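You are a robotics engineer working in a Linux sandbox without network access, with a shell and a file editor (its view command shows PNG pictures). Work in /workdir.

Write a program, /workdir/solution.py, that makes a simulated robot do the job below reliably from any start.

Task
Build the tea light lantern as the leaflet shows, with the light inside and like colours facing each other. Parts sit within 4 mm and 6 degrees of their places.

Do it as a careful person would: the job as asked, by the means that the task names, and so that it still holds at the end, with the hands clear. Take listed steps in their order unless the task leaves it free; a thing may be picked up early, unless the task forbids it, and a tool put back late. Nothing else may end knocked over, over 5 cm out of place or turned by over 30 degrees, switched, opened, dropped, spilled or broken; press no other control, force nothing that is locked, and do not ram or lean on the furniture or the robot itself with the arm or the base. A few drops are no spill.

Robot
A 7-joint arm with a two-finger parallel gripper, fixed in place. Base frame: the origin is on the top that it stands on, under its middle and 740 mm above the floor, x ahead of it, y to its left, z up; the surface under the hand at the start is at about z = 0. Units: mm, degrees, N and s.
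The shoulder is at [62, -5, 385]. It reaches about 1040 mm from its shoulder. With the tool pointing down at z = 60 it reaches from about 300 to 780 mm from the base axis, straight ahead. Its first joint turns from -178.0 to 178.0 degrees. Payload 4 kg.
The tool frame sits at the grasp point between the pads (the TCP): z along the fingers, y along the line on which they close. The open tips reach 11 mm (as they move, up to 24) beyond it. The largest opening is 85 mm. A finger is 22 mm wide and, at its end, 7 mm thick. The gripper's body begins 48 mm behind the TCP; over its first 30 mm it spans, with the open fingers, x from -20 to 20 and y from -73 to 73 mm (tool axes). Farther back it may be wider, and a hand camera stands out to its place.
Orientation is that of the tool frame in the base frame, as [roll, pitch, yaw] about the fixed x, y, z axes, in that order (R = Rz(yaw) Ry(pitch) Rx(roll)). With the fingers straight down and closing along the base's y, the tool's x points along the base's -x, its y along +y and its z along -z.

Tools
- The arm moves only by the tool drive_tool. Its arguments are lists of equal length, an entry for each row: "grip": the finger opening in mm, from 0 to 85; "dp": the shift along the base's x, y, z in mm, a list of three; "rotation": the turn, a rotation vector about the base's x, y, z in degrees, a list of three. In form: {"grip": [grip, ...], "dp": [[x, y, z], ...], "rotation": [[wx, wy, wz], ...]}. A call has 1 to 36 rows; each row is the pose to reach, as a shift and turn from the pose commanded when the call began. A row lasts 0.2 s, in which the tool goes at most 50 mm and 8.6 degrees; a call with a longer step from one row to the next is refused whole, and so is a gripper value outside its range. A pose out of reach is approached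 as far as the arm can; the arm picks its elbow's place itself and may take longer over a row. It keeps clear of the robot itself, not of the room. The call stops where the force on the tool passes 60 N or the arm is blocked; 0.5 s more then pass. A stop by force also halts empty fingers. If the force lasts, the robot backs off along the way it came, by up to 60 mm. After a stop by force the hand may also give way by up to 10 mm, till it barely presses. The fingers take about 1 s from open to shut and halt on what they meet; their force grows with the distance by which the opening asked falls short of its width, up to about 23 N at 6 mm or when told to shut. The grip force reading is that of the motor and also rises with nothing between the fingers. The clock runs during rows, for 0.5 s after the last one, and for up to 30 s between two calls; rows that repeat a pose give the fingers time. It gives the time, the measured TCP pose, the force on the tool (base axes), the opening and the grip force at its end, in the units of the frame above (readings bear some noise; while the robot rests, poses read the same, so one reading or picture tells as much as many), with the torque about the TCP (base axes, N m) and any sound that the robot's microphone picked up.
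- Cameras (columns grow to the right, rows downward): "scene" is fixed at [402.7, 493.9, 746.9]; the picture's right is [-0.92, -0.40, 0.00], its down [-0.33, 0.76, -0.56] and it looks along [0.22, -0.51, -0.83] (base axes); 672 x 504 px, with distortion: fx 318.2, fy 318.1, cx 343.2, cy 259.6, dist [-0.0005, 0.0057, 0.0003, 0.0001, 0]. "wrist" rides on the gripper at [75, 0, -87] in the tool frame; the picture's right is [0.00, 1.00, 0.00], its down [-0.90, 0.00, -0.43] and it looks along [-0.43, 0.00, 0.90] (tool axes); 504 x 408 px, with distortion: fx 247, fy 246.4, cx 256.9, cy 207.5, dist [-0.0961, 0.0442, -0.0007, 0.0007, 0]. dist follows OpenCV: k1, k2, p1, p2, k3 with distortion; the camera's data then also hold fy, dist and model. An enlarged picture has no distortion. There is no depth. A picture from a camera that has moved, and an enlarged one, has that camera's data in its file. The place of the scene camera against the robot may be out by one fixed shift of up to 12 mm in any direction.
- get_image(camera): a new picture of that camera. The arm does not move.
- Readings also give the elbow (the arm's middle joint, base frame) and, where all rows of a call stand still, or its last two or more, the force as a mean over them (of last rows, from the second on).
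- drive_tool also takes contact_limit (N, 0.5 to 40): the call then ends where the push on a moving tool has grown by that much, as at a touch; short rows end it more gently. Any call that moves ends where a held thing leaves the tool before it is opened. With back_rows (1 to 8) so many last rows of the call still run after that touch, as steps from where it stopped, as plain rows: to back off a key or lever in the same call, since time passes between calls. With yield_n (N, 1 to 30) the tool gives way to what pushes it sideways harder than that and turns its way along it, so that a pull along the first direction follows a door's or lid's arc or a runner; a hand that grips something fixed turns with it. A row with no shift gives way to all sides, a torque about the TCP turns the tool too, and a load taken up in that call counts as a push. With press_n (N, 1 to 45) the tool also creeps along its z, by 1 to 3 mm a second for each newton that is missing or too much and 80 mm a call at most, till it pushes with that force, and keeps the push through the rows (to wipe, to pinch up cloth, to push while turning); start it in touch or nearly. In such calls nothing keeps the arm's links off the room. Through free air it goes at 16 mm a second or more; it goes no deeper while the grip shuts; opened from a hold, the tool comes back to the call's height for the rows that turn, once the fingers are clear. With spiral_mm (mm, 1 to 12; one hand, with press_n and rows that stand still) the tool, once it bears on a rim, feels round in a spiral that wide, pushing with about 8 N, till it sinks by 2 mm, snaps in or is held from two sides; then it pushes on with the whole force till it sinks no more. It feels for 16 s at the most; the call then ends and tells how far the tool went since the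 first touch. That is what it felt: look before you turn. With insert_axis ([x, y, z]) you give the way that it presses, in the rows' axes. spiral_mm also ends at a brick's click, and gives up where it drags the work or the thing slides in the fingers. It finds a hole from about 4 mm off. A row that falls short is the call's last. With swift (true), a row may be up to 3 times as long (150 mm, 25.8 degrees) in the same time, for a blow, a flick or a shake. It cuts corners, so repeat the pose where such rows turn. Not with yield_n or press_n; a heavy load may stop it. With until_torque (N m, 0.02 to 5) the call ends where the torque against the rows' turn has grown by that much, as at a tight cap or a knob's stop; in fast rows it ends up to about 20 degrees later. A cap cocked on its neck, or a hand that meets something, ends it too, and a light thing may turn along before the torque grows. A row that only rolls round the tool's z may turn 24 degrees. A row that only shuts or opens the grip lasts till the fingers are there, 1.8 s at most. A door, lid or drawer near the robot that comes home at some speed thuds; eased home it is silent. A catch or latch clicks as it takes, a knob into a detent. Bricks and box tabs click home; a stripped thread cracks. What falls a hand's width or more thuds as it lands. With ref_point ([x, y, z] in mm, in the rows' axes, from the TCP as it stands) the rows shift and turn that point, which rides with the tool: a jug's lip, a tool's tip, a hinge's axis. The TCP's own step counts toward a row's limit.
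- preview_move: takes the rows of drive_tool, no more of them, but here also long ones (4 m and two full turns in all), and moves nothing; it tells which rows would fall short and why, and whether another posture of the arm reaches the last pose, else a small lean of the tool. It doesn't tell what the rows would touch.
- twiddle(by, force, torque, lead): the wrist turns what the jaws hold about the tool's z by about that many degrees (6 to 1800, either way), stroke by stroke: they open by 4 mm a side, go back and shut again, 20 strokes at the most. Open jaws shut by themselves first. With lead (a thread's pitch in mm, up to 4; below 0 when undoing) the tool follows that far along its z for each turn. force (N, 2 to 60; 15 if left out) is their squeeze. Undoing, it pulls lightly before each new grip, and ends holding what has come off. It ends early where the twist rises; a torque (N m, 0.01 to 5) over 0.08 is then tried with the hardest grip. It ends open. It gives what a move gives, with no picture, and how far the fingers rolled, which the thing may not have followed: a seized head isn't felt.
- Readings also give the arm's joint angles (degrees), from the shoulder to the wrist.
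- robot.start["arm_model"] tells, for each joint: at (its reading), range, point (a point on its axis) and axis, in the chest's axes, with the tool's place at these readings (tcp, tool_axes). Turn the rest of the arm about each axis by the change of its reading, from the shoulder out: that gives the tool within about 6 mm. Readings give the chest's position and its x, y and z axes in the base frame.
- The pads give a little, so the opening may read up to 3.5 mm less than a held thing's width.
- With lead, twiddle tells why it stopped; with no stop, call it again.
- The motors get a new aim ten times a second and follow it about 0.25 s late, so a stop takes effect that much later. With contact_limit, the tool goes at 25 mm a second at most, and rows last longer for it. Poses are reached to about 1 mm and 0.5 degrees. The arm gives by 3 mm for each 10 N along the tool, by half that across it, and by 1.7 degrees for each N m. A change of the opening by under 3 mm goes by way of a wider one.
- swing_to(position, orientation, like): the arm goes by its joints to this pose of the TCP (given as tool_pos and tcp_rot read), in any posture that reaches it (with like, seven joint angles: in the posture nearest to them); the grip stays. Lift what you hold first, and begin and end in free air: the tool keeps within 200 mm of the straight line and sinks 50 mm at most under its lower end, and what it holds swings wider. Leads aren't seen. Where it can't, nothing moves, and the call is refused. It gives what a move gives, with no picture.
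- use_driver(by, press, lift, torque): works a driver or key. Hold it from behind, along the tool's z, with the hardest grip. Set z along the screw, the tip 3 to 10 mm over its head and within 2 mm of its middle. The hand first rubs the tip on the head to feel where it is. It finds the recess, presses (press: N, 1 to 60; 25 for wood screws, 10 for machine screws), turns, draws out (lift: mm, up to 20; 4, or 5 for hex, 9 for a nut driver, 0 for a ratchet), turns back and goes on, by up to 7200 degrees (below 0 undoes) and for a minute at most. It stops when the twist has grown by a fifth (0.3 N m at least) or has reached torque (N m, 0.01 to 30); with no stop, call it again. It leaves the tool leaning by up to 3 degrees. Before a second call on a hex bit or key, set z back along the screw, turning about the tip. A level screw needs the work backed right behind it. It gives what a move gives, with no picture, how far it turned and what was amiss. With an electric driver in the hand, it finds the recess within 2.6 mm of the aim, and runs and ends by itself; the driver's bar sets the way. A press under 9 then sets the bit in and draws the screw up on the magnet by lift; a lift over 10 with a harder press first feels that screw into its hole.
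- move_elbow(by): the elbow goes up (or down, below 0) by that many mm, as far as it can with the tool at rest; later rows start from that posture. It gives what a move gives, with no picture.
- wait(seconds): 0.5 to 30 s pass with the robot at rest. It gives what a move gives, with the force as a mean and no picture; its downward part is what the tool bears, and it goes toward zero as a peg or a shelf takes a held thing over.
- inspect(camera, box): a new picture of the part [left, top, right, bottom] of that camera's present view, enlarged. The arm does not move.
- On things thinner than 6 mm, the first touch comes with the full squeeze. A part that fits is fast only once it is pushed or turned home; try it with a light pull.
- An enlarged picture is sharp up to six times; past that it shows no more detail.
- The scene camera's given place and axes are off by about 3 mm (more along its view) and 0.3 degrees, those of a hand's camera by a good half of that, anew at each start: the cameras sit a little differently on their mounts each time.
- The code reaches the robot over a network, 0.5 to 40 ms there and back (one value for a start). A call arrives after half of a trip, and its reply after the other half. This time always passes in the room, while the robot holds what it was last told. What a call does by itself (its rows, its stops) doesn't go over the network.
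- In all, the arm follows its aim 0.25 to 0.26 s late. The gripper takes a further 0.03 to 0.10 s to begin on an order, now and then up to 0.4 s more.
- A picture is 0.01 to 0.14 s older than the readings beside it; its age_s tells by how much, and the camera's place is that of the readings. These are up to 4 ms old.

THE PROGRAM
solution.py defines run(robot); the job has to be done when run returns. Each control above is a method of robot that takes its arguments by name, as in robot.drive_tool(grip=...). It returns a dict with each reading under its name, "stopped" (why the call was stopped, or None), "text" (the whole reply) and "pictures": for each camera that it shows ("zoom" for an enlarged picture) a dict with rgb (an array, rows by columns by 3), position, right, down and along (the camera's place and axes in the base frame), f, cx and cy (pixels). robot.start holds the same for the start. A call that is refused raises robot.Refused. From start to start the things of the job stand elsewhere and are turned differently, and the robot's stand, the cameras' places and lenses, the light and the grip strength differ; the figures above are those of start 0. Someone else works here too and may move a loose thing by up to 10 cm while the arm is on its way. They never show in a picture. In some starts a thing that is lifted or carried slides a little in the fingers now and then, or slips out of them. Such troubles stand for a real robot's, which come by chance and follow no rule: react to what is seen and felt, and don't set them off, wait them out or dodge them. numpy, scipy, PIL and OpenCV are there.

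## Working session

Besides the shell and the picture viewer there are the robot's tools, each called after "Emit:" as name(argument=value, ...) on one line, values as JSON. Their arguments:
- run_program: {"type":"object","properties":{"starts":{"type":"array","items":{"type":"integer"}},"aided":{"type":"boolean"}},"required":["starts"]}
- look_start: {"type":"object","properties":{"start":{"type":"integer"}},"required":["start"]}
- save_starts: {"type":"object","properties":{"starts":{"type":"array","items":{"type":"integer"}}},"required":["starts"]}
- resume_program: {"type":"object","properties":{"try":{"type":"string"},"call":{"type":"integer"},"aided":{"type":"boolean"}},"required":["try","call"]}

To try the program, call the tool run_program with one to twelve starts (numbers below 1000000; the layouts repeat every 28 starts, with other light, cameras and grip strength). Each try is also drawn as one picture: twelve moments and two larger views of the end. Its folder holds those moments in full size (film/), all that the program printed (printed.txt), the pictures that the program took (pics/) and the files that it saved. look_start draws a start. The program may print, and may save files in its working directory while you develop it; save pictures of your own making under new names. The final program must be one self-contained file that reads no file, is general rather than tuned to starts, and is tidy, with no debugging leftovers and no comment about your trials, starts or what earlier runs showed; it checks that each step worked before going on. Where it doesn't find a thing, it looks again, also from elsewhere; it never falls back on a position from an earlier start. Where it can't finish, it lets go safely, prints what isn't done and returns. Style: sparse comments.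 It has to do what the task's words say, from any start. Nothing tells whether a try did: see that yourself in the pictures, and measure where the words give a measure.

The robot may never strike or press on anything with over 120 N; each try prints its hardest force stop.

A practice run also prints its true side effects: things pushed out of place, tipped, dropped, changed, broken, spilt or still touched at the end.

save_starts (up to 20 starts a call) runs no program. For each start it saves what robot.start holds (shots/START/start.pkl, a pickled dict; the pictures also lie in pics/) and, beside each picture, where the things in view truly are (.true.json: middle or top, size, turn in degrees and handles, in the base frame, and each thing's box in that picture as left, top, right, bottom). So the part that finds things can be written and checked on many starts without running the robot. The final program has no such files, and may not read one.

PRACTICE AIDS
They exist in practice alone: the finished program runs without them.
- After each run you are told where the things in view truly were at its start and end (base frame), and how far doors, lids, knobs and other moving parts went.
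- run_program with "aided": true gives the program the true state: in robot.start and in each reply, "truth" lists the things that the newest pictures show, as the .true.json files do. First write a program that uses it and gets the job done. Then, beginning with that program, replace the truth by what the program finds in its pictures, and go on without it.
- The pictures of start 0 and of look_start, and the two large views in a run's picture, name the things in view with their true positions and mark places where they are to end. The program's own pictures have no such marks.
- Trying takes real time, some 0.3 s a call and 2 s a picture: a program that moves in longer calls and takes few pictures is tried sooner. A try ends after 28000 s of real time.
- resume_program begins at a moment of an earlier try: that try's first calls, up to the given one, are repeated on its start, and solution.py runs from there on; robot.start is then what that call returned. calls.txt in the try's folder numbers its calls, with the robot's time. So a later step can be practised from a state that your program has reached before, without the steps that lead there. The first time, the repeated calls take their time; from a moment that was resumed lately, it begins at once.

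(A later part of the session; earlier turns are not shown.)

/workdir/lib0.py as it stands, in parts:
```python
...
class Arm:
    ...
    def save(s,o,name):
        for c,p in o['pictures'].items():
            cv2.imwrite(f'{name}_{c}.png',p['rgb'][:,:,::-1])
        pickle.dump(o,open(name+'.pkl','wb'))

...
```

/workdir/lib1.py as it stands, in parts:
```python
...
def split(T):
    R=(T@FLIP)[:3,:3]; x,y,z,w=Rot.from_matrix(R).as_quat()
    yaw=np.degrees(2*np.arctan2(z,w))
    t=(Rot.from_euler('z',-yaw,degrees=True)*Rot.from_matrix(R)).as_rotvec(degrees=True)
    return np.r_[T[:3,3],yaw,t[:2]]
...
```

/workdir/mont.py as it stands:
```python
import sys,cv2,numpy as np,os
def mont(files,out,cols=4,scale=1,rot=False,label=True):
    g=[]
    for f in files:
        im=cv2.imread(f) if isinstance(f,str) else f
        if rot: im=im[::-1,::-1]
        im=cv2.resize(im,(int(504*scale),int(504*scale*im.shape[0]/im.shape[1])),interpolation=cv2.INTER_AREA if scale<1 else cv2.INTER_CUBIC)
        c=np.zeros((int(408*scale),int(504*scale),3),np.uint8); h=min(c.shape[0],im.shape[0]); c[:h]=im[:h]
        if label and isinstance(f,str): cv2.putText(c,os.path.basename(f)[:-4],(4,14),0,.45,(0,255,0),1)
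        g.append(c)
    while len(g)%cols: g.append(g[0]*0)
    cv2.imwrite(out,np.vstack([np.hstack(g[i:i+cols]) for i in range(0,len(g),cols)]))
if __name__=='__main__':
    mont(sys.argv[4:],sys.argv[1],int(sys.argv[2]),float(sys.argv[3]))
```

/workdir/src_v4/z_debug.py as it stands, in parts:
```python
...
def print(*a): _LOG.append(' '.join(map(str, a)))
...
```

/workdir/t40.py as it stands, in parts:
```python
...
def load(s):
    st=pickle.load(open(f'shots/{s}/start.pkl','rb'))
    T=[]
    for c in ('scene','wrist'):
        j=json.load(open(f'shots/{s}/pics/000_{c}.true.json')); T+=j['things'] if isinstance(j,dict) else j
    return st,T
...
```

```bash
cd /workdir && sed -n 1330,1604p solution.py
```

```text
            if self.hover(spot, 120 + half, radial + side * turn, 45):
                views.append(self.view(spot + box_points([block(half, -30, 40)], 500)))
        if len(views) < 2:
            return [], []
        T = None if part.racked() else self.overturned(part, views, spot, half)
        return views, match_skin(views, part.shape, spot, half, self.lookalikes(part)) if T is None else [T]

    def identify(self, part, spot, half=CLOSE):
        """Measures a part that may stand, lie or lean any way round, within `half` of a spot."""
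        middle = part.shape.middle()
        views, rough = self.survey(part, spot, half)
        if rough and (half > CLOSE or norm(apply(rough[0], middle) - spot) > 30):
            spot = apply(rough[0], middle)
            views, rough = self.survey(part, spot, CLOSE)
        guesses = [T @ variant for T in rough for variant in part.kind.variants]
        if part.handled and views:
            guesses += [T for T in self.rests(part) if norm((apply(T, middle) - spot)[:2]) < 50]
        T = self.best_guess(part, views, guesses) if guesses else None
        if T is not None:
            part.T = T
        return T is not None

    def spot_upright(self, part, spot, distance):
        """Finds the light or the roof where it stands on the board or the table."""
        return (self.hover(spot, distance, heading(self.kit) + 90)
                and any(self.see(part, guess, 1.5) for guess in self.guesses(part, self.view(), spot, 3))
                and (lean(part.T) < 5 or self.identify(part, part.middle())))

    def guesses(self, part, view, spot, count):
        yaws, z = ([0], 4) if part.kind is LIGHT_KIND else (range(0, 90, 4), 8)
        return [raised(T, z) for _, T in scan(view, part.kind.marks, spot, 500, 3, yaws, count, self.solids(part))]

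    def lookouts(self, part):
        """Places to look at for a part, the likeliest first."""
        if part.T is not None:
            yield part.T[:3, 3] * (1, 1, 0), 260
        yield self.kit[:3, 3], 350
        if not part.racked():
            for guess in self.guesses(part, self.scene(), self.kit[:3, 3], 2):
                yield guess[:3, 3], 260
        for spot in ((250, 0, 0), (-250, 0, 0), (0, 220, 0), (0, -90, 0)):
            yield apply(self.kit, spot), 300

    def search(self, part):
        """Looks for a part, first as it is likeliest to rest and then every other way."""
        def upright(spot, distance):
            return not part.racked() and self.spot_upright(part, spot, distance)

        def fallen(spot, _):
            return self.identify(part, spot, 120 if part.kind is LIGHT_KIND else 200)

        def beside(other):
            return self.identify(part, np.minimum(other.middle(), (np.inf, np.inf, 70)))

        if part.handled and beside(part):
            return
        for ways in [(fallen, upright)] if part.handled else [(upright,), (fallen,)]:
            if any(way(*place) for place in self.lookouts(part) for way in ways):
                return
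        if not any(beside(other) for other in self.twins(part)):
            raise Failure(f"the {part.name} was not found")

    # -------------------------------------------- handling

    def approach(self, part):
        """Brings the open fingers round a part; returns the plan for it."""
        arm = self.arm
        for _ in range(10):
            plan, planned = self.plan(part), part.T
            if plan.cost + 40 * len(part.failed) > 450 + 100 * len(part.shoves) and lean(part.T) > 45:
                self.shove(part)
                continue
            if plan.grasp is None:
                raise Failure(f"the {part.name} is out of reach")
            grasp = plan.grasp
            arm.opening = grasp.opening
            if self.go(drawn_back(planned @ grasp.T, 85)):
                arm.lift_elbow()
                if not self.see(part, planned):
                    self.search(part)
                elif max(apart(planned, part.T)) < 8 and self.descend(part, grasp):
                    return plan
            part.failed.append(grasp)
        raise Failure(f"the fingers did not get round the {part.name}")

    def shove(self, part):
        """Pushes a fallen part that the fingers can't get round into the open."""
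        arm, (T, way) = self.arm, self.way_out(part)
        if T is None:
            raise Failure(f"the {part.name} is out of reach")
        part.shoves.append(way)
        arm.opening = 0
        if self.go(raised(T, 45)) and arm.servo(raised(T, 45), 1):
            if not arm.slide((0, 0, -47), 3, contact_limit=3):
                arm.slide((0, 0, 1))
            arm.slide(90 * way, 3, contact_limit=4)
            arm.slide((0, 0, 60) - 5 * way, 15)
            part.T, part.handled, part.failed, self.upset = shifted(part.T, 50 * way), True, [], True
            self.search(part)

    def descend(self, part, grasp):
        arm, up = self.arm, grip_frame(part.T @ grasp.T)[:3, 2]
        if (arm.servo(drawn_back(part.T @ grasp.T, 50), 0.6, contact_limit=5)
                and arm.slide(-47 * up, 5, contact_limit=5) and (self.see(part, part.T) or grasp in part.kind.rescues)
                and apart(arm.T, part.T @ grasp.T)[0] < 7 and arm.servo(part.T @ grasp.T, 0.7, contact_limit=5)):
            if grasp.shallow:  # feel the ground; the tips move forwards as the fingers shut
                advance = (finger_reach(grasp.width) - finger_reach(grasp.opening)) * -(arm.T[:3, 2] @ up)
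                arm.slide(-(advance + 3) * up, 1, contact_limit=3)
                arm.slide((advance - 0.3) * up)
            return True
        arm.slide(60 * up)
        return False

    def holding(self):
        return self.arm.opening + 2.5 < self.arm.gap < self.grasp.width + 3

    def gauge(self):
        """Measures how the part sits in the fingers; False if it has gone."""
        arm, part = self.arm, self.held
        guess = arm.T @ self.in_hand
        if not self.holding():
            return False
        view = self.view(apply(guess, part.shape.corners(8, 2 * part.kind.slack)))
        for sigma in (part.kind.held, np.add(part.kind.held, (3, 0, 0, 1, 10, 1))):
            T, found = locate([view], part.shape, guess, sigma, grip_frame(arm.T), self.cover(part))
            if found > 0.6:
                self.in_hand = inv(arm.T) @ T
                break
        return True

    def take(self, part, grasp):
        """Grips and lifts a part; False if it did not come up well held."""
        arm = self.arm
        arm.grip(max(grasp.width - 8, 0))
        off = inv(part.T @ grasp.T) @ arm.T
        gripped = inv(grasp.T @ nudge(np.r_[off[:3, 3], rotvec(off)] * (1, 0, 1, 0, 1, 0)))
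        self.held, self.grasp, self.in_hand, part.handled = part, grasp, gripped, True
        if grasp.shallow:
            arm.slide((0, 0, 3), 0.7)
        free = self.holding() and arm.slide((0, 0, 45), 5, contact_limit=15)
        return self.gauge() and free and apart(self.in_hand, gripped, part.shape.middle())[0] < part.kind.slack

    def lower(self, goal, entry):
        """Feels the held part home, lifting and shifting it when it lands on a rim."""
        arm = self.arm

        def left():
            return (arm.T @ self.in_hand)[2, 3] - goal[2, 3]

        for hop in HOPS if entry else HOPS[:1]:
            above = raised(goal @ pose(np.r_[hop, 0]), entry + 4)
            if arm.servo(above @ inv(self.in_hand), 0.35, self.in_hand[:3, 3], contact_limit=5):
                if arm.slide((0, 0, -min(left() + 2, 12)), 1.5, contact_limit=4) and entry > 8:
                    arm.slide((0, 0, -left() - 2), 5, contact_limit=7)
            for force in (7, 10, 14, None):
                if not self.gauge():
                    return False
                if left() < (self.held.kind.home if entry else 12):
                    return True
                if force is None or left() > entry - 2 and force > 7:
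                    break
                arm.slide((0, 0, -left() - 2), 2 if left() < 20 else 4, contact_limit=force)
            arm.slide((0, 0, entry + 5 - left()), 8)
            if not self.gauge():
                return False
        return False

    def carry(self, goal, entry):
        """Takes the held part to a place and sets it in there."""
        here = self.arm.T @ self.in_hand
        over = norm((here - goal)[:2, 3]) < 12 and apart(here, goal)[1] < 15
        return ((over or self.go(raised(goal, entry + 28) @ inv(self.in_hand)))
                and self.gauge() and self.lower(goal, entry))

    def release(self):
        arm, part = self.arm, self.held
        part.T, self.held = arm.T @ self.in_hand, None
        arm.grip(min(self.grasp.width + 16, 85))
        arm.line(drawn_back(arm.aim, 80), 30)

    def put_back(self):
        """Returns the held part to where it was taken from; False if it has fallen."""
        part = self.held
        if self.holding() and not self.carry(part.T, 17 * part.racked()) and self.holding():
            self.arm.slide((0, 0, -250), 4, contact_limit=4)
        kept = self.holding()
        self.release()
        return kept

    def seated(self, part, in_view):
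        """Measures whether a part sits in its place."""
        if in_view:
            self.see_plinth()
        if not (in_view and self.see(part, self.nearest_seat(part))):
            self.search(part)
        goal = self.nearest_seat(part)
        off = part.middle() - apply(goal, part.shape.middle())
        turn = lean(part.T) if part.kind is LIGHT_KIND else apart(part.T, goal)[1]
        part.done = norm(off[:2]) < 3 and off[2] < 5.5 and turn < 3.5
        if part.done:
            part.T = goal
        return part.done

    def fit(self, part):
        for _ in range(14):
            plan = self.approach(part)
            placed = self.take(part, plan.grasp) and self.carry(plan.goal, plan.entry)
            if placed:
                self.release()
                part.failed.clear()
            else:
                part.failed.append(plan.grasp)
                if self.put_back():
                    continue
                self.upset = True
            if self.seated(part, placed and plan.grasp in part.kind.grasps):
                return
        raise Failure(f"the {part.name} would not go in")

    def review(self):
        """Looks over what is built, and puts right what has been shifted."""
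        self.upset = False
        for part in self.parts:
            if part.done and self.hover(self.kit[:3, 3], 300, heading(self.kit) + 90, -40):
                if not self.seated(part, True):
                    self.fit(part)

    def build(self):
        self.find_kit()
        posts = [Part("post", POST_KIND, POST, self.kit @ pose((*slot, 28))) for slot in POST_SLOTS]
        panels = [Part("panel", PANEL_KIND, PANELS[RED], self.kit @ pose((*slot, 8), 90)) for slot in PANEL_SLOTS]
        light, roof = Part("tea light", LIGHT_KIND, LIGHT), Part("roof", ROOF_KIND, ROOF)
        self.parts = [light, *posts, *panels, roof]
        rough = self.kit
        self.calibrate()
        for part in posts + panels:
            part.T = part.slot = self.kit @ inv(rough) @ part.T
        self.read_panels(panels)
        self.search(roof)
        self.search(light)

        def seats(x, y, *turns):
            return [pose(yaw=turn) @ pose((x, y, PLINTH_TOP)) for turn in turns]

        stages = [([light], seats(0, 0, 0)),
                  (posts, seats(-SPACING, -SPACING, *QUARTERS)),
                  ([part for part in panels if part.shape.tone == RED], seats(0, -SPACING, 0, 180)),
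                  ([part for part in panels if part.shape.tone == BLUE], seats(0, -SPACING, 90, 270)),
                  ([roof], [pose((0, 0, PLINTH_TOP + 100 - ROOF_KIND.entry))])]
        for parts, places in stages:
            self.assign(parts, places)
            while parts:
                if self.upset or roof in parts:
                    self.review()
                part = min(parts, key=lambda part: self.plan(part).cost) if len(parts) > 1 else parts[0]
                self.fit(part)
                parts = [other for other in parts if other is not part]

    def leave(self):
        """Sets down what is still held and takes the hand clear."""
        if self.held:
            self.put_back()
        self.arm.rise(280)


def run(robot):
    job = Job(robot)
    try:
        job.build()
        print("The lantern is built.")
    except (Failure, robot.Refused) as problem:
        missing = ", ".join(part.name for part in job.parts if not part.done) or "all parts"
        print(f"Stopped: {problem}. Not in place: {missing}.")
    with contextlib.suppress(robot.Refused):
        job.leave()
```

```bash
cd /workdir && ls runs/038_start1000/pics | grep png | tr '\n' ' '; echo; tail -75 runs/038_start1000/calls.txt | tr '\n' ';'; echo; cat runs/038_start1000/pics/411_zoom.json
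```

```text
000_scene.png 000_wrist.png 001_scene.png 002_wrist.png 010_wrist.png 011_zoom.png 012_zoom.png 014_zoom.png 018_zoom.png 020_zoom.png 023_zoom.png 025_zoom.png 030_zoom.png 033_zoom.png 035_wrist.png 036_zoom.png 039_wrist.png 040_zoom.png 043_zoom.png 050_zoom.png 056_zoom.png 059_zoom.png 068_zoom.png 072_zoom.png 073_zoom.png 075_zoom.png 083_zoom.png 092_zoom.png 095_zoom.png 105_zoom.png 109_zoom.png 110_zoom.png 112_zoom.png 118_zoom.png 123_zoom.png 125_zoom.png 137_zoom.png 140_zoom.png 141_zoom.png 144_zoom.png 149_zoom.png 154_zoom.png 157_zoom.png 168_zoom.png 171_zoom.png 172_zoom.png 175_zoom.png 181_zoom.png 186_zoom.png 188_zoom.png 198_zoom.png 200_zoom.png 202_zoom.png 208_zoom.png 210_zoom.png 212_zoom.png 222_zoom.png 224_zoom.png 226_zoom.png 236_zoom.png 238_zoom.png 241_zoom.png 242_zoom.png 244_zoom.png 254_zoom.png 258_zoom.png 261_zoom.png 266_zoom.png 269_zoom.png 270_zoom.png 273_zoom.png 277_zoom.png 283_zoom.png 286_zoom.png 296_zoom.png 300_zoom.png 301_zoom.png 303_zoom.png 308_zoom.png 312_zoom.png 315_zoom.png 325_zoom.png 328_zoom.png 329_zoom.png 332_zoom.png 338_zoom.png 342_zoom.png 344_zoom.png 355_zoom.png 358_zoom.png 359_zoom.png 362_zoom.png 363_zoom.png 365_zoom.png 366_zoom.png 368_zoom.png 369_zoom.png 372_zoom.png 373_zoom.png 375_zoom.png 376_zoom.png 378_zoom.png 379_zoom.png 381_zoom.png 382_zoom.png 384_zoom.png 385_zoom.png 387_zoom.png 389_zoom.png 391_zoom.png 395_zoom.png 396_zoom.png 398_zoom.png 405_zoom.png 409_zoom.png 411_zoom.png 417_zoom.png 420_zoom.png 421_zoom.png 
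304 384.9 s inspect;305 386.6 s drive_tool;306 387.5 s drive_tool;307 388.4 s drive_tool;308 389.4 s drive_tool;309 390.3 s drive_tool;310 391.2 s drive_tool;311 392.2 s drive_tool;312 394.5 s drive_tool;313 399.2 s drive_tool;314 399.2 s inspect;315 400.6 s drive_tool;316 401.9 s drive_tool;317 401.9 s inspect;318 402.1 s inspect;319 403.6 s drive_tool;320 405.4 s drive_tool;321 405.4 s inspect;322 405.6 s inspect;323 407.1 s drive_tool;324 407.2 s inspect;325 407.3 s inspect;326 408.5 s drive_tool;327 408.6 s inspect;328 408.7 s inspect;329 409.9 s drive_tool;330 409.9 s inspect;331 410.1 s inspect;332 411.3 s drive_tool;333 411.3 s inspect;334 411.5 s inspect;335 412.7 s drive_tool;336 412.7 s inspect;337 412.9 s inspect;338 414.1 s drive_tool;339 414.1 s inspect;340 414.2 s inspect;341 415.4 s drive_tool;342 415.4 s inspect;343 415.6 s inspect;344 417.3 s drive_tool;345 417.4 s inspect;346 420.9 s drive_tool;347 420.9 s inspect;348 424.4 s drive_tool;349 424.4 s inspect;350 431.3 s move_elbow;351 436.5 s drive_tool;352 436.5 s inspect;353 436.7 s inspect;354 439.9 s drive_tool;355 440.0 s inspect;356 442.4 s drive_tool;357 443.4 s drive_tool;358 444.3 s drive_tool;359 445.2 s drive_tool;360 446.2 s drive_tool;361 448.9 s drive_tool;362 448.9 s inspect;363 450.1 s drive_tool;364 452.0 s drive_tool;365 454.5 s drive_tool;366 454.6 s inspect;367 457.9 s drive_tool;368 457.9 s inspect;369 459.9 s drive_tool;370 460.9 s drive_tool;371 461.8 s drive_tool;372 464.1 s drive_tool;373 464.2 s inspect;374 465.6 s drive_tool;375 466.9 s drive_tool;376 466.9 s inspect;377 467.0 s inspect;378 468.2 s drive_tool;
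{"position": [595.1, 159.5, 286.3], "right": [0.2591, -0.9659, 0.0004], "down": [-0.7279, -0.195, 0.6574], "along": [-0.635, -0.1707, -0.7535], "f": 289.6, "cx": 224.1, "cy": 222.6, "age_s": 0.05}
```

```bash
cd /workdir && cat > endview.py <<'E'
import sys,glob,json,numpy as np
from PIL import Image,ImageDraw
runs=sorted(glob.glob(f'runs/{sys.argv[1]}_*'))
if len(sys.argv)>2: runs=[r for r in runs if r.split('start')[1] in sys.argv[2:]]
W,H=315,255
tiles=[]
for r in runs:
    js=sorted(glob.glob(r+'/pics/*_zoom.json'))
    if not js: continue
    pos=np.array([json.load(open(j))['position'] for j in js])
    groups=[[0]]
    for i in range(1,len(js)):
        if np.linalg.norm(pos[i]-pos[i-1])<4: groups[-1].append(i)
        else: groups.append([i])
    g=[g for g in groups if len(g)>=14]
    print(r,len(js),'reviews',[len(x) for x in groups if len(x)>=4], 'wrist',len(glob.glob(r+'/pics/*_wrist.png')),'scene',len(glob.glob(r+'/pics/*_scene.png')))
    if not g: continue
    g=g[-1]
    a=Image.open(js[g[0]].replace('json','png')).convert('RGB').resize((W,H))
    end=Image.open(sorted(glob.glob(r+'/film/*.png'))[-1]).convert('RGB')
    b=Image.open(js[-1].replace('json','png')).convert('RGB').resize((W,H))
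    ImageDraw.Draw(a).text((4,4),r[5:],fill=(255,255,0))
    tiles+=[a,b]
n=6
im=Image.new('RGB',(W*n,H*((len(tiles)+n-1)//n)))
for i,t in enumerate(tiles): im.paste(t,(W*(i%n),H*(i//n)))
im.save('v/end.png')
E
python endview.py 038
```

```text
runs/038_start1000 112 reviews [16] wrist 5 scene 2
runs/038_start1001 102 reviews [18] wrist 5 scene 2
runs/038_start1002 102 reviews [18] wrist 5 scene 2
runs/038_start1003 99 reviews [18] wrist 5 scene 2
runs/038_start1004 117 reviews [18] wrist 5 scene 2
runs/038_start1005 99 reviews [18] wrist 5 scene 2
runs/038_start1006 102 reviews [18] wrist 5 scene 2
runs/038_start1007 114 reviews [12, 6] wrist 5 scene 2
runs/038_start1008 99 reviews [18] wrist 5 scene 2
runs/038_start1009 102 reviews [18] wrist 5 scene 2
runs/038_start1010 104 reviews [18] wrist 5 scene 2
```

View /workdir/v/end.png

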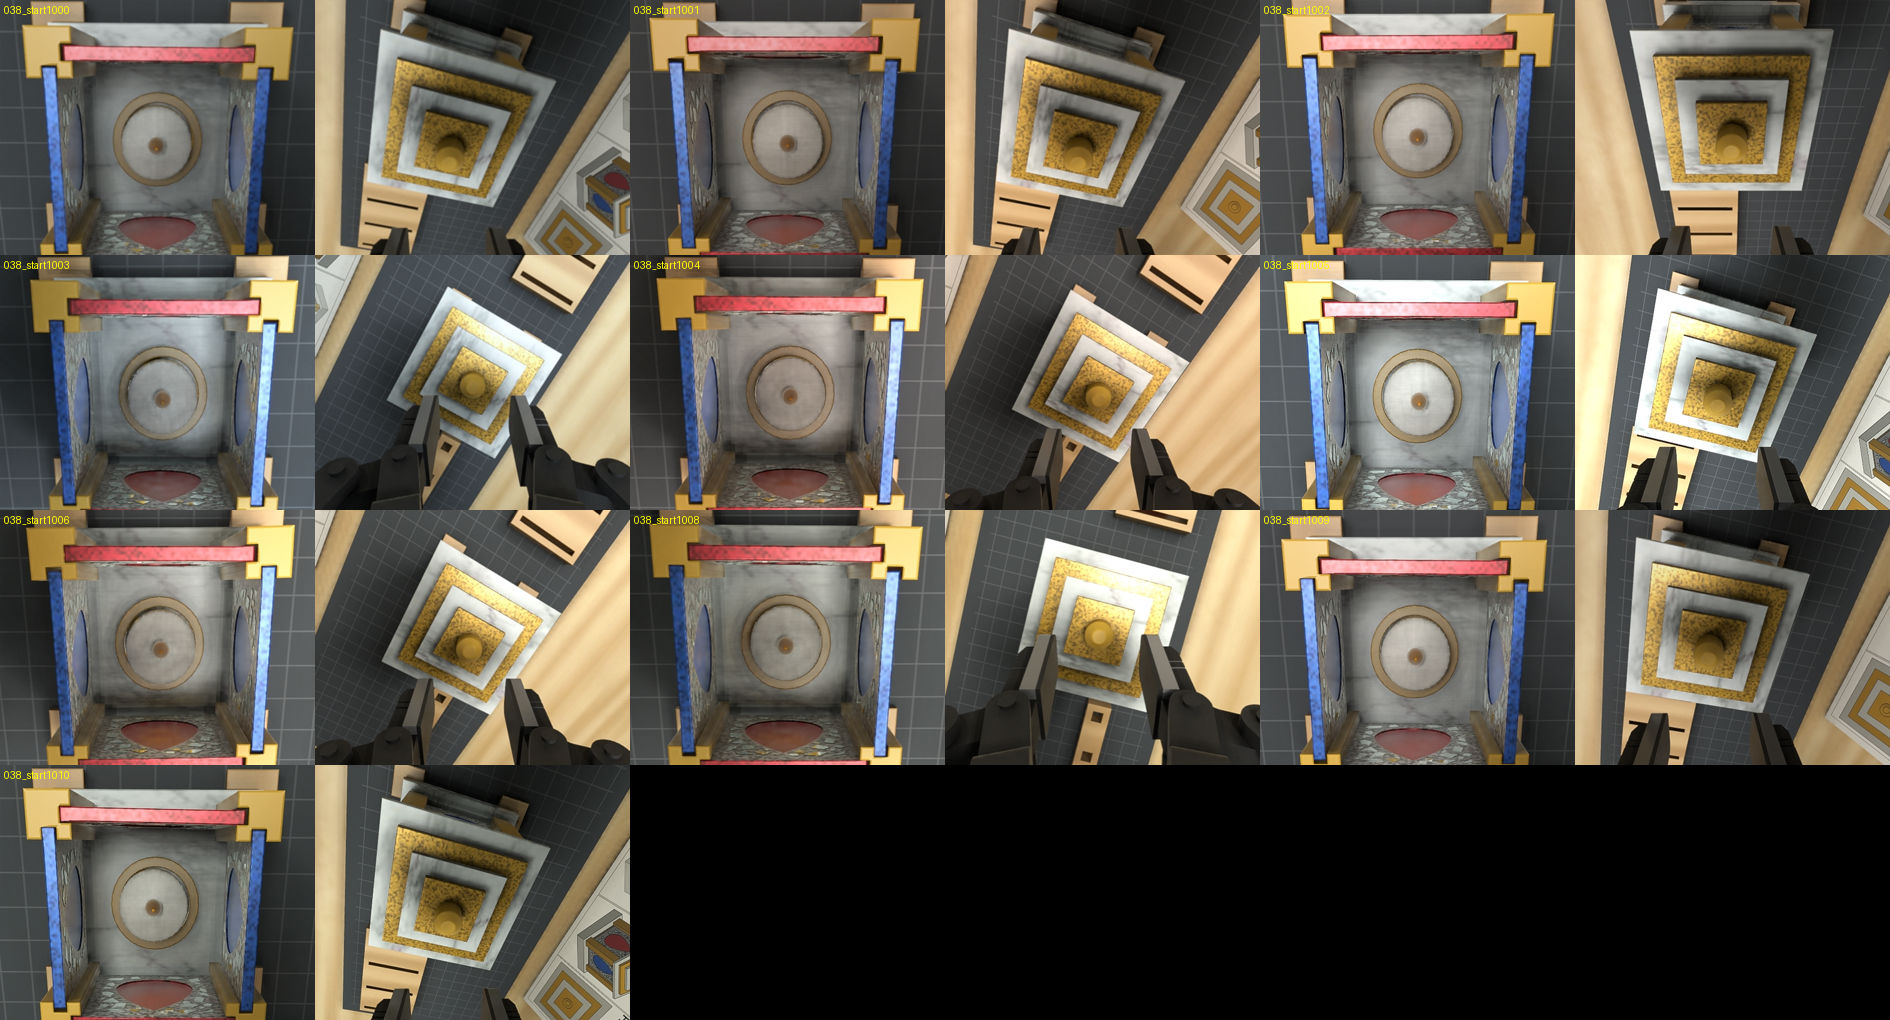

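```bash
cd /workdir && cat > sheet.py <<'E'
import sys,glob
from PIL import Image,ImageDraw
r=glob.glob(f'runs/*_start{sys.argv[1]}')[-1]
fs=sorted(glob.glob(r+'/pics/*.png'))
lo,hi=(int(sys.argv[3]),int(sys.argv[4])) if len(sys.argv)>3 else (0,9999)
fs=[f for f in fs if lo<=int(f.split('/')[-1].split('_')[0])<=hi]
n=13 if len(fs)>60 else 8 if len(fs)>24 else 5
W=1950//n;H=W*408//504
im=Image.new('RGB',(W*n,H*((len(fs)+n-1)//n)))
for i,f in enumerate(fs):
    t=Image.open(f).convert('RGB').resize((W,H),Image.LANCZOS)
    d=ImageDraw.Draw(t); d.rectangle((0,0,24,11),fill=0); d.text((2,0),f.split('/')[-1][:3],fill=(255,255,0))
    im.paste(t,(W*(i%n),H*(i//n)))
im.save(f'v/{sys.argv[2]}.png')
E
python sheet.py 1007 s1; python sheet.py 1004 s2; python sheet.py 1000 s3
```

```text
(no output)
```

View /workdir/v/s1.png

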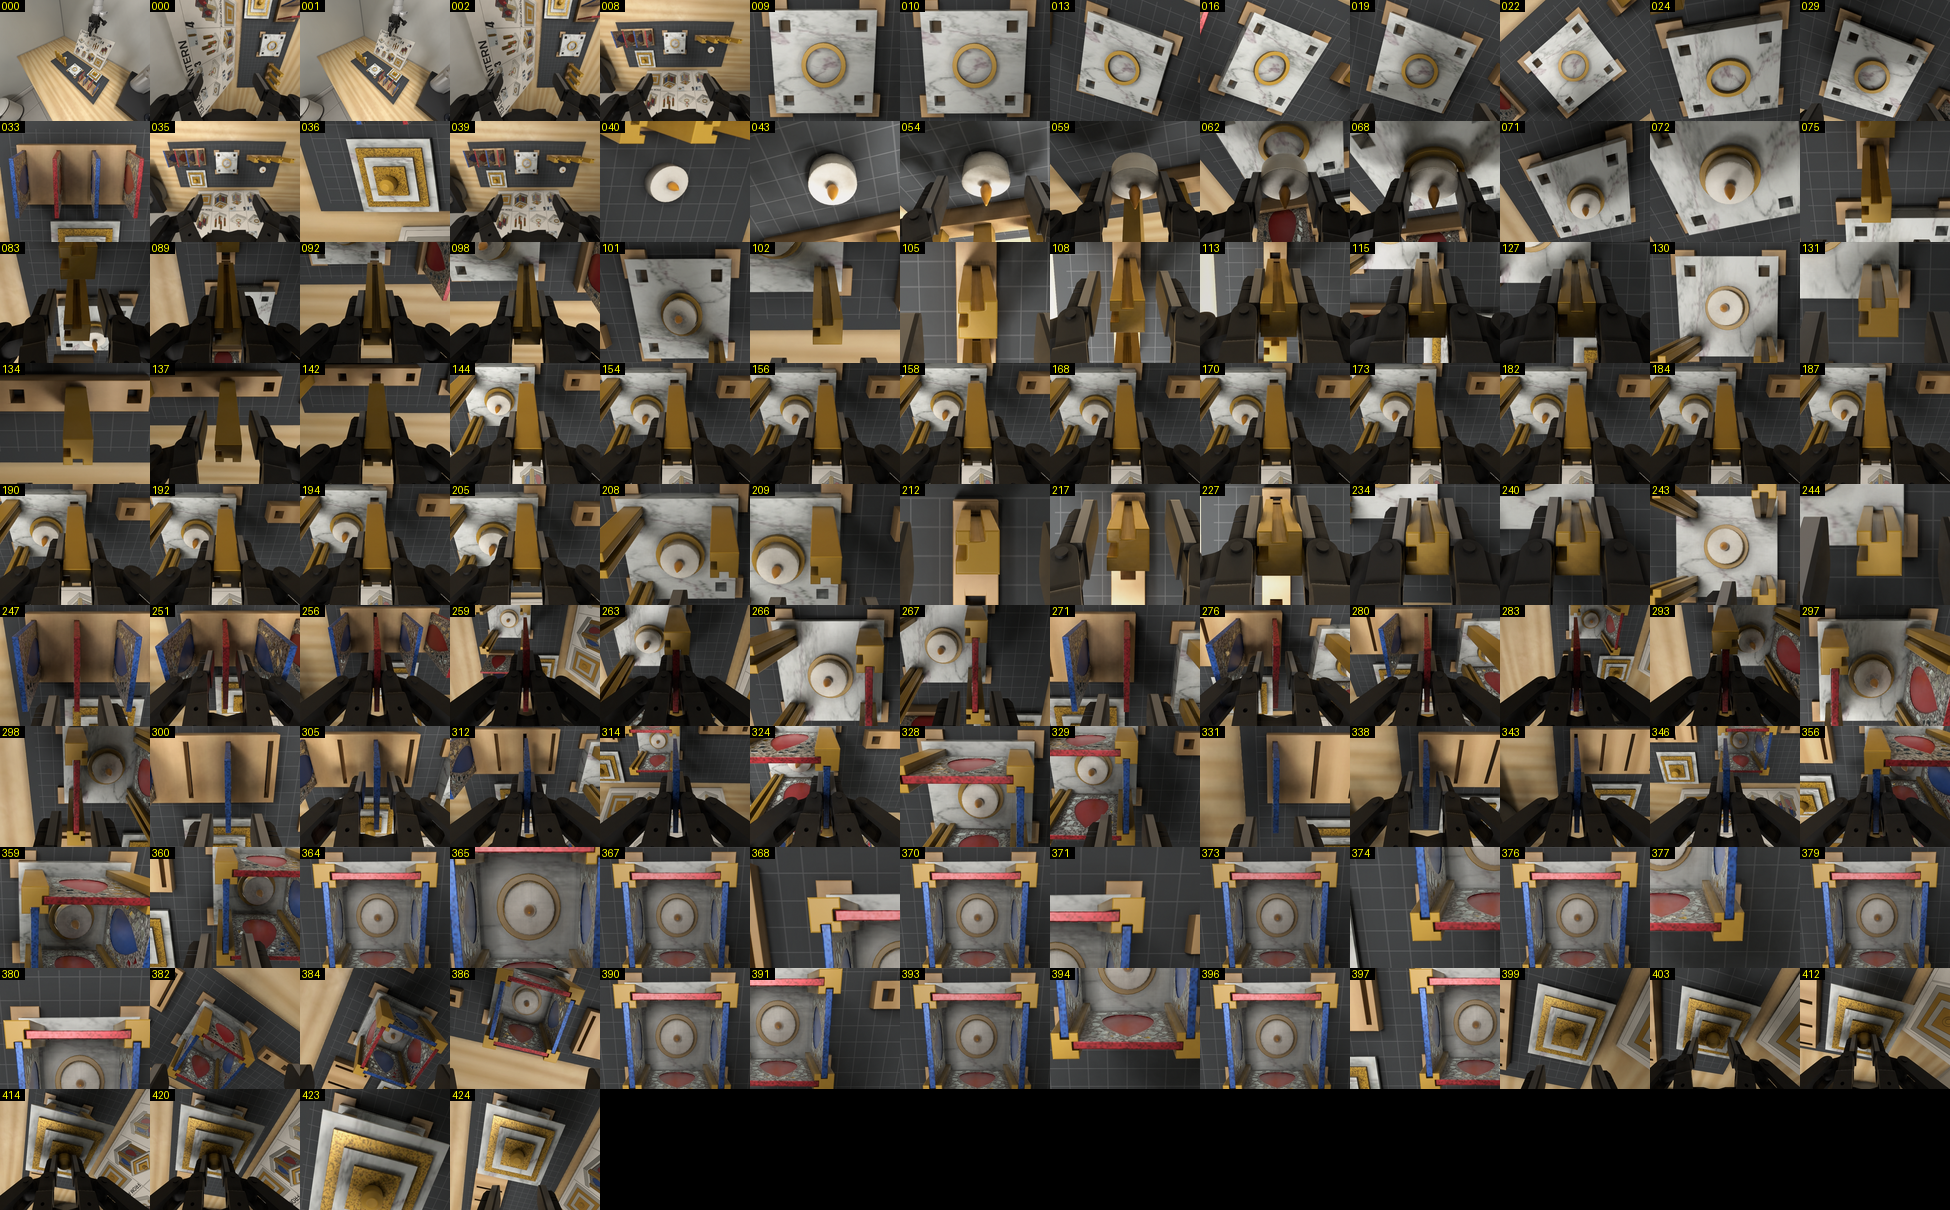

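View /workdir/v/s2.png

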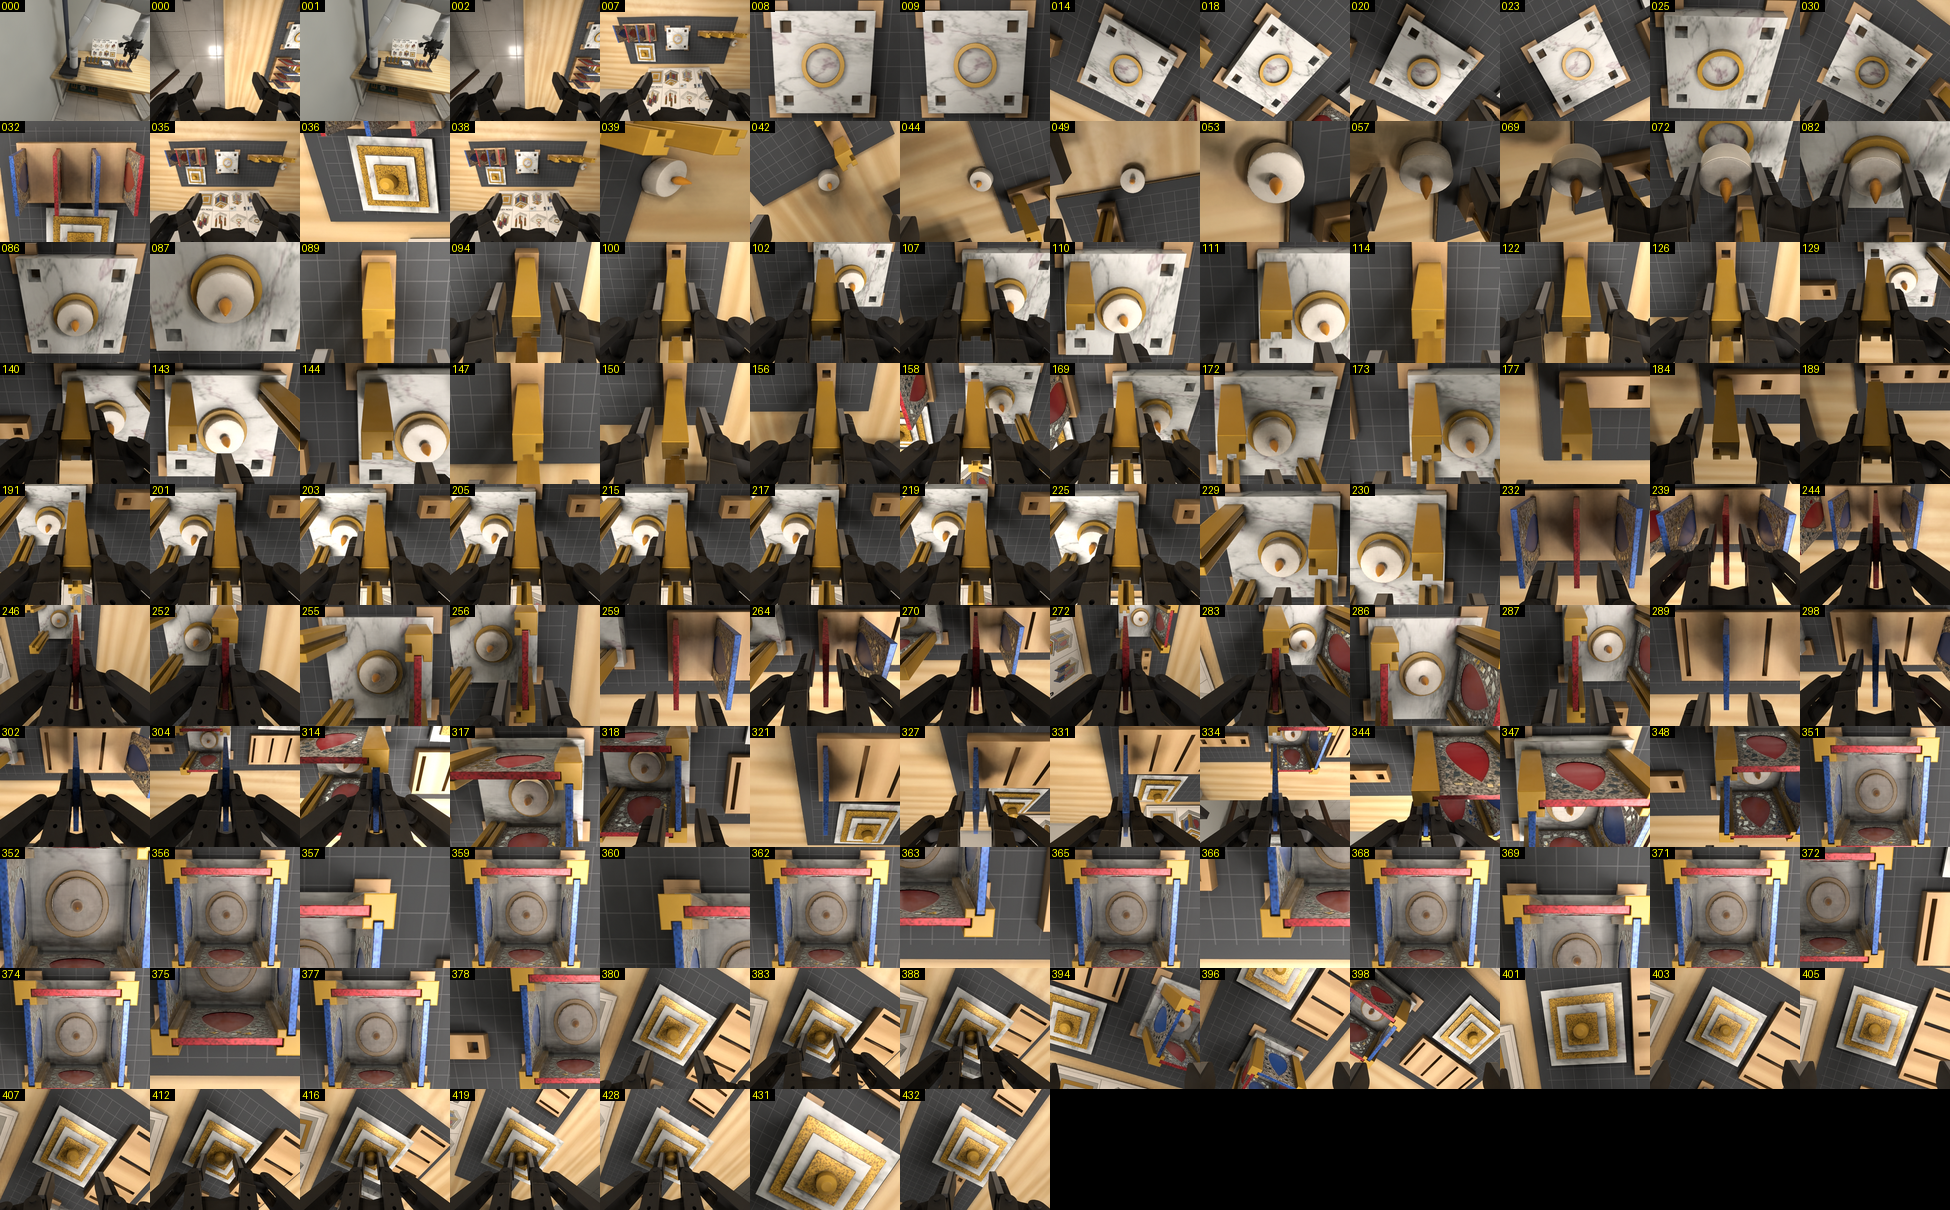

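View /workdir/v/s3.png

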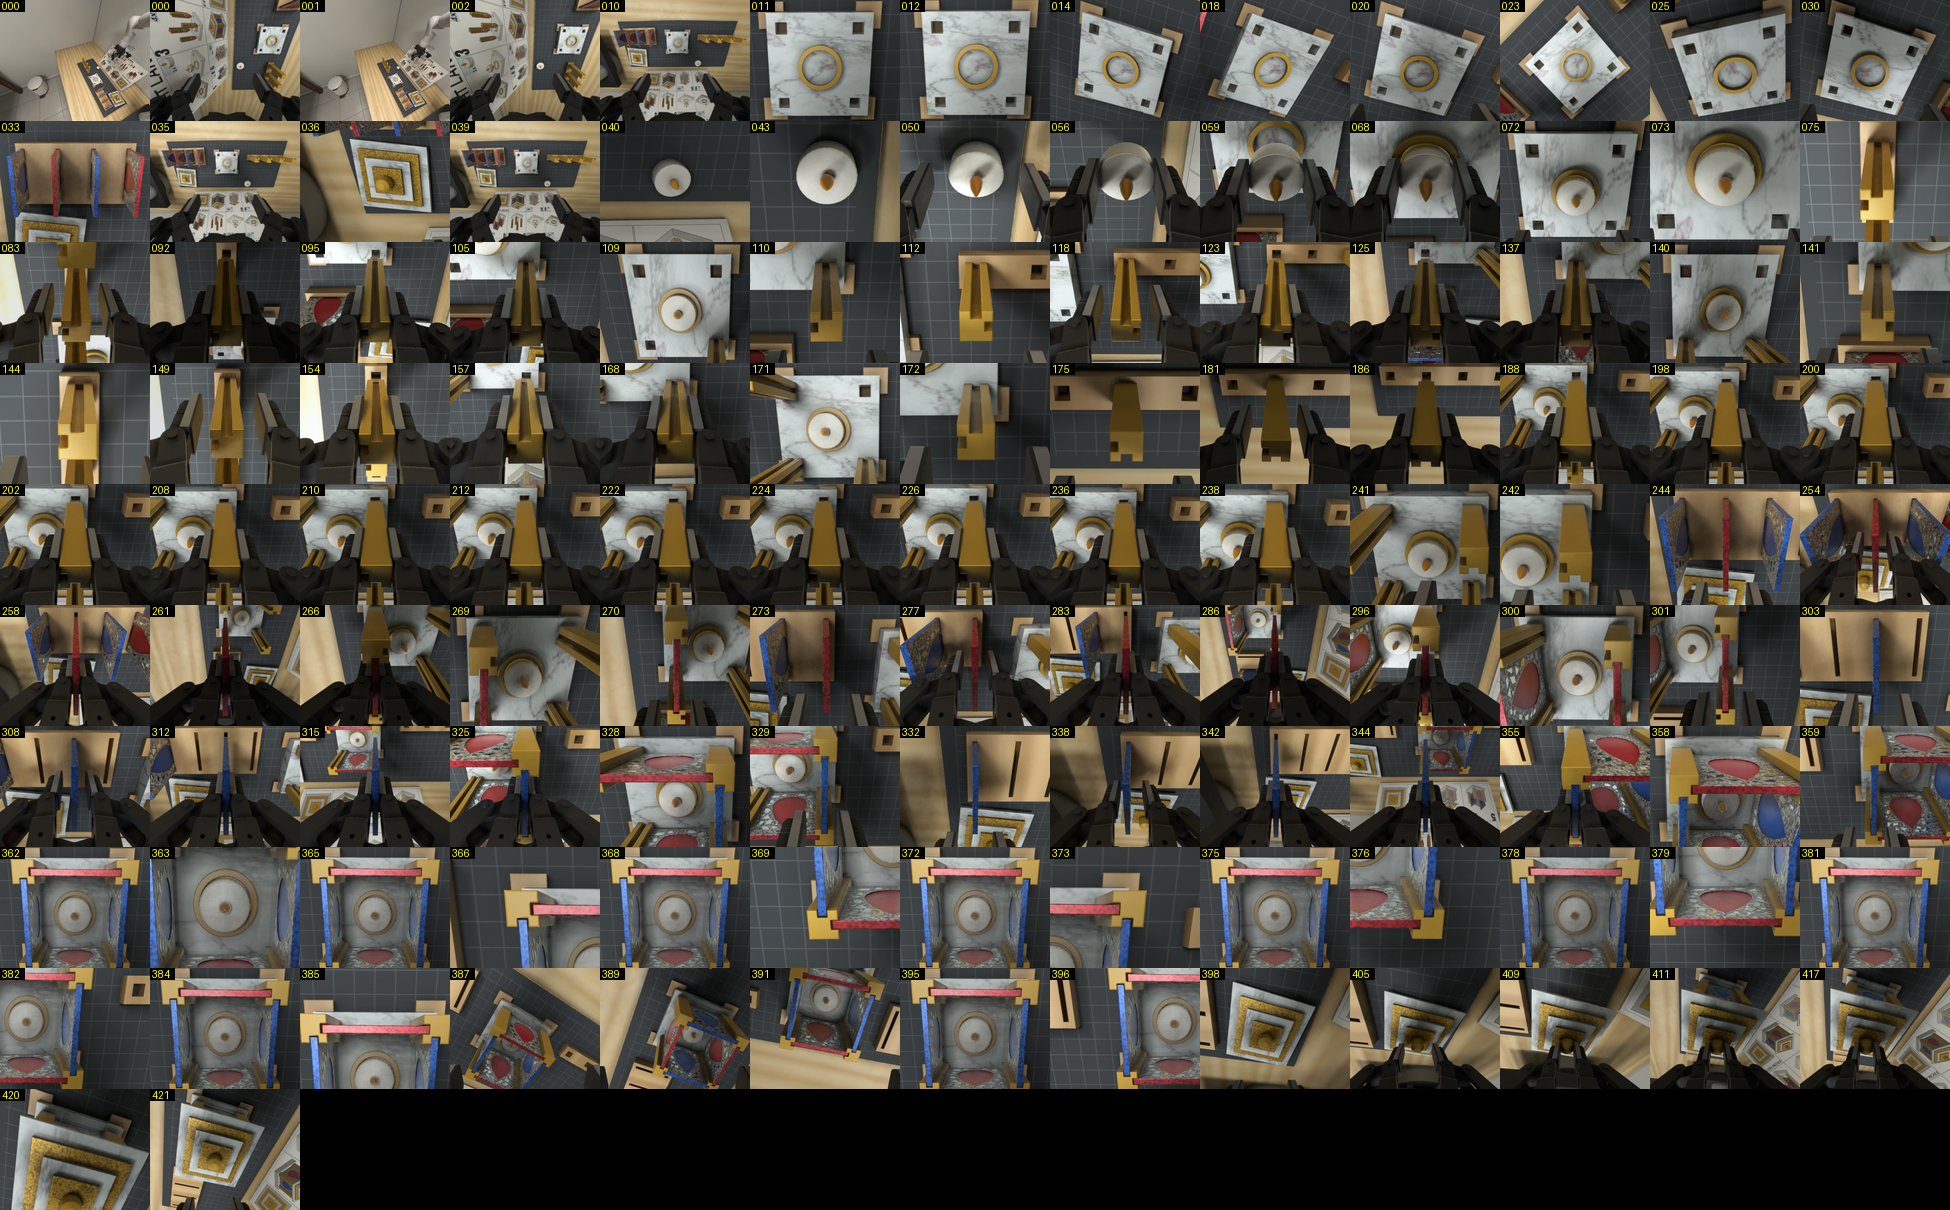

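```bash
cd /workdir && cat chk.py | head -80; ls runs/037_start507; grep -n "lower\|hop\|left" runs/037_start507/log.txt | head -30; cat lg.sh lb.sh; cat dev.py | head -150
```

```text
import sys,glob,re,pickle,numpy as np
from numpy.linalg import norm,inv
for d in sorted(glob.glob(f'runs/{sys.argv[1]}_start*')):
    R=pickle.load(open(d+'/rec.pkl','rb')); log=open(d+'/log.txt').read()
    S=[r for r in R if r['tag'].endswith('see<seated')][-10:]
    out=[]
    for r in S:
        t=r['truth']
        if t is None: out.append('?'); continue
        c=(inv(r['kit'])@np.r_[t['centre'],1])[:3]
        z={'tea light':51,'post':74,'red':82,'blue':82,'roof':149}[r['name']]
        xy=abs(c[:2]); e=norm(xy-42*(xy>21)); out.append((r['name'][0],e,c[2]-z,t['tilt'],r['q']))
    ok=[o for o in out if o!='?']
    low=sorted((r['q'],r['tag']) for r in R if 'q' in r and ('see<' in r['tag'] or 'gauge' in r['tag'] or 'confirm' in r['tag']))[:2]
    F=[norm(eval(m)) for m in re.findall(r' F (\[[^]]*\])',log)]
    print(d[5:],''.join(o[0] for o in out),'xy %.1f dz %.1f tilt %.0f q %.2f'%(max(o[1] for o in ok),max(abs(o[2]) for o in ok),max(o[3] for o in ok),min(o[4] for o in ok)) if ok else '',[('%.2f'%q,t) for q,t in low],'F %.0f'%max(F),'hops',log.count('# lower'),'heard',len(re.findall('heard',log)))
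calls.txt
film
film.png
log.txt
pics
printed.txt
rec.pkl
solution.py
50:# lower 68.7 call 49
55:  @10 76.5 tea light gauge<lower q 0.76 [739.67 264.59  29.46] K [240.  80.  29.] yaw -0.0 tilt 0.9 moved [ 0.32 -0.52 -0.02] ERR [-3.33  3.59  1.46] -170.0 2
79:# lower 114.5 call 73
85:  @17 121.9 tea light gauge<lower q 0.71 [499.   184.36  52.91] K [-1. -1. 53.] yaw 135.1 tilt 0.1 moved [-0.24 -0.5   0.06] ERR [ 0.   -1.64  0.91] -35.0 1
111:# lower 150.2 call 98
115:  @25 155.8 post gauge<lower q 0.89 [456.37 143.75  73.21] K [-43. -41.  73.] yaw 0.2 tilt 0.4 moved [ 0.25 -0.15  0.12] ERR [-0.63 -0.25 -0.79] 0.0 0
147:# lower 185.8 call 127
157:  @33 197.1 post gauge<lower q 0.88 [457.47 227.81  73.48] K [-42.  43.  73.] yaw -90.3 tilt 0.2 moved [-0.2  -0.32  0.01] ERR [-0.53  0.81 -0.52] -90.0 0
182:# lower 223.0 call 156
190:  @41 232.4 post gauge<lower q 0.89 [542.65 227.3   73.48] K [43. 42. 73.] yaw -180.0 tilt 0.2 moved [ 0.19  0.36 -0.14] ERR [-0.35 -0.7  -0.52] 180.0 0
217:# lower 260.4 call 186
222:  @49 267.1 post gauge<lower q 0.98 [542.57 143.2   73.29] K [ 43. -42.  73.] yaw 90.0 tilt 0.3 moved [ 0.04 -0.33 -0.15] ERR [-0.43 -0.8  -0.71] 90.0 0
248:# lower 292.3 call 210
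258:  @57 307.1 red gauge<lower q 1.00 [501.56 227.81  82.5 ] K [ 2. 43. 82.] yaw -0.1 tilt 0.5 moved [0.51 0.1  0.78] ERR [ 0.56 -0.19  0.5 ] -180.0 0
281:# lower 330.2 call 236
291:  @65 344.8 red gauge<lower q 0.98 [500.93 143.26  82.71] K [  1. -42.  83.] yaw 0.2 tilt 0.0 moved [ 0.39  0.29 -0.01] ERR [-0.07  0.26  0.71] -180.0 0
317:# lower 369.1 call 265
327:  @73 383.9 blue gauge<lower q 1.00 [541.42 186.31  82.73] K [42.  1. 83.] yaw 90.3 tilt 0.2 moved [0.04 0.28 0.75] ERR [-0.58  0.31  0.73] -90.0 0
353:# lower 406.6 call 294
363:  @81 421.3 blue gauge<lower q 1.00 [457.34 186.53  82.97] K [-43.   2.  83.] yaw 90.3 tilt 0.1 moved [-0.08  0.49  0.55] ERR [0.34 0.53 0.97] -90.0 1
426:# lower 459.9 call 350
435:  @107 469.9 roof gauge<lower q 0.94 [500.32 185.92 149.98] K [  0.   1. 150.] yaw 0.4 tilt 0.3 moved [-0.19 -0.27 -0.22] ERR [ 0.32 -0.08 -0.02] -180.0 1
# lg.sh run from to : log without the drive lines, between robot times
awk -v a=$2 -v b=$3 -v all=$4 '{ if ($0 ~ /^    [0-9]/) {t=$1+0; if (t>=a && t<=b && (all || $0 ~ /STOP|SHORT|heard/)) print substr($0,1,260)} else if (t>=a && t<=b) print substr($0,1,230) }' runs/$1/log.txt
sh lg.sh $1 $2 $3 | grep -E 'PLAN|shove|FALSE|!!!|variant|skin|search|q 0\.[0-5]|Stopped' | grep -v plinth | sed 's/moved \[[^]]*\]//; s/ \[[^]]*\] K / K /' | cut -c1-170
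import pickle,sys,time,os,glob
for f in ('a_base','b_arm','b_shapes','c_vision','d_find'):
    if os.path.exists(f'/workdir/src/{f}.py'): exec(compile(open(f'/workdir/src/{f}.py').read(),f'src/{f}.py','exec'))
from mont import mont
np.set_printoptions(precision=2,suppress=True,linewidth=220)
def recs(run): return pickle.load(open(f'/workdir/runs/{run}/rec.pkl','rb'))
def hand(r): return [(r['T'],b) for b in finger_boxes(r['gap'])+[(-20,10,-45,45,-90,-52)]]
def overlay(view,shape,T,k=2,others=(),text='',crop=False):
    im=cv2.resize(view.lens['rgb'][:,:,::-1],None,fx=k,fy=k,interpolation=cv2.INTER_CUBIC)
    im=(255*(im/255.)**.7).astype(np.uint8)
    rows,out,ol=view.edges(shape,T,others)
    uv=(view.project(apply(T,rows[:,:3]))+.5)*k-.5
    for p,o in zip(uv,ol): cv2.circle(im,tuple((p*16).astype(int)),20,(0,255,0) if o else (255,255,0),-1,cv2.LINE_AA,4)
    cv2.putText(im,text,(4,24),0,.7,(255,255,255),2)
    return im
def d6(A,B):
    D=inv(A)@B; return np.r_[D[:3,3],rotvec(D)]
def calib(R):
    V=[View(r['pic'],screens=hand(r)) for r in R if r['tag']=='plinth']; K=R[0]['K']
    sig=np.array([5,5,1.5,.15,.15,2, 2,2,2,.3,.3,.3])
    d,e,f=refine(V,PLINTH,K,K,sig,np.zeros(12),reaches=(4,3,2,1,.5,.3,.3))
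    return V,K@nudge(d[:6]),d[6:],e,f
```

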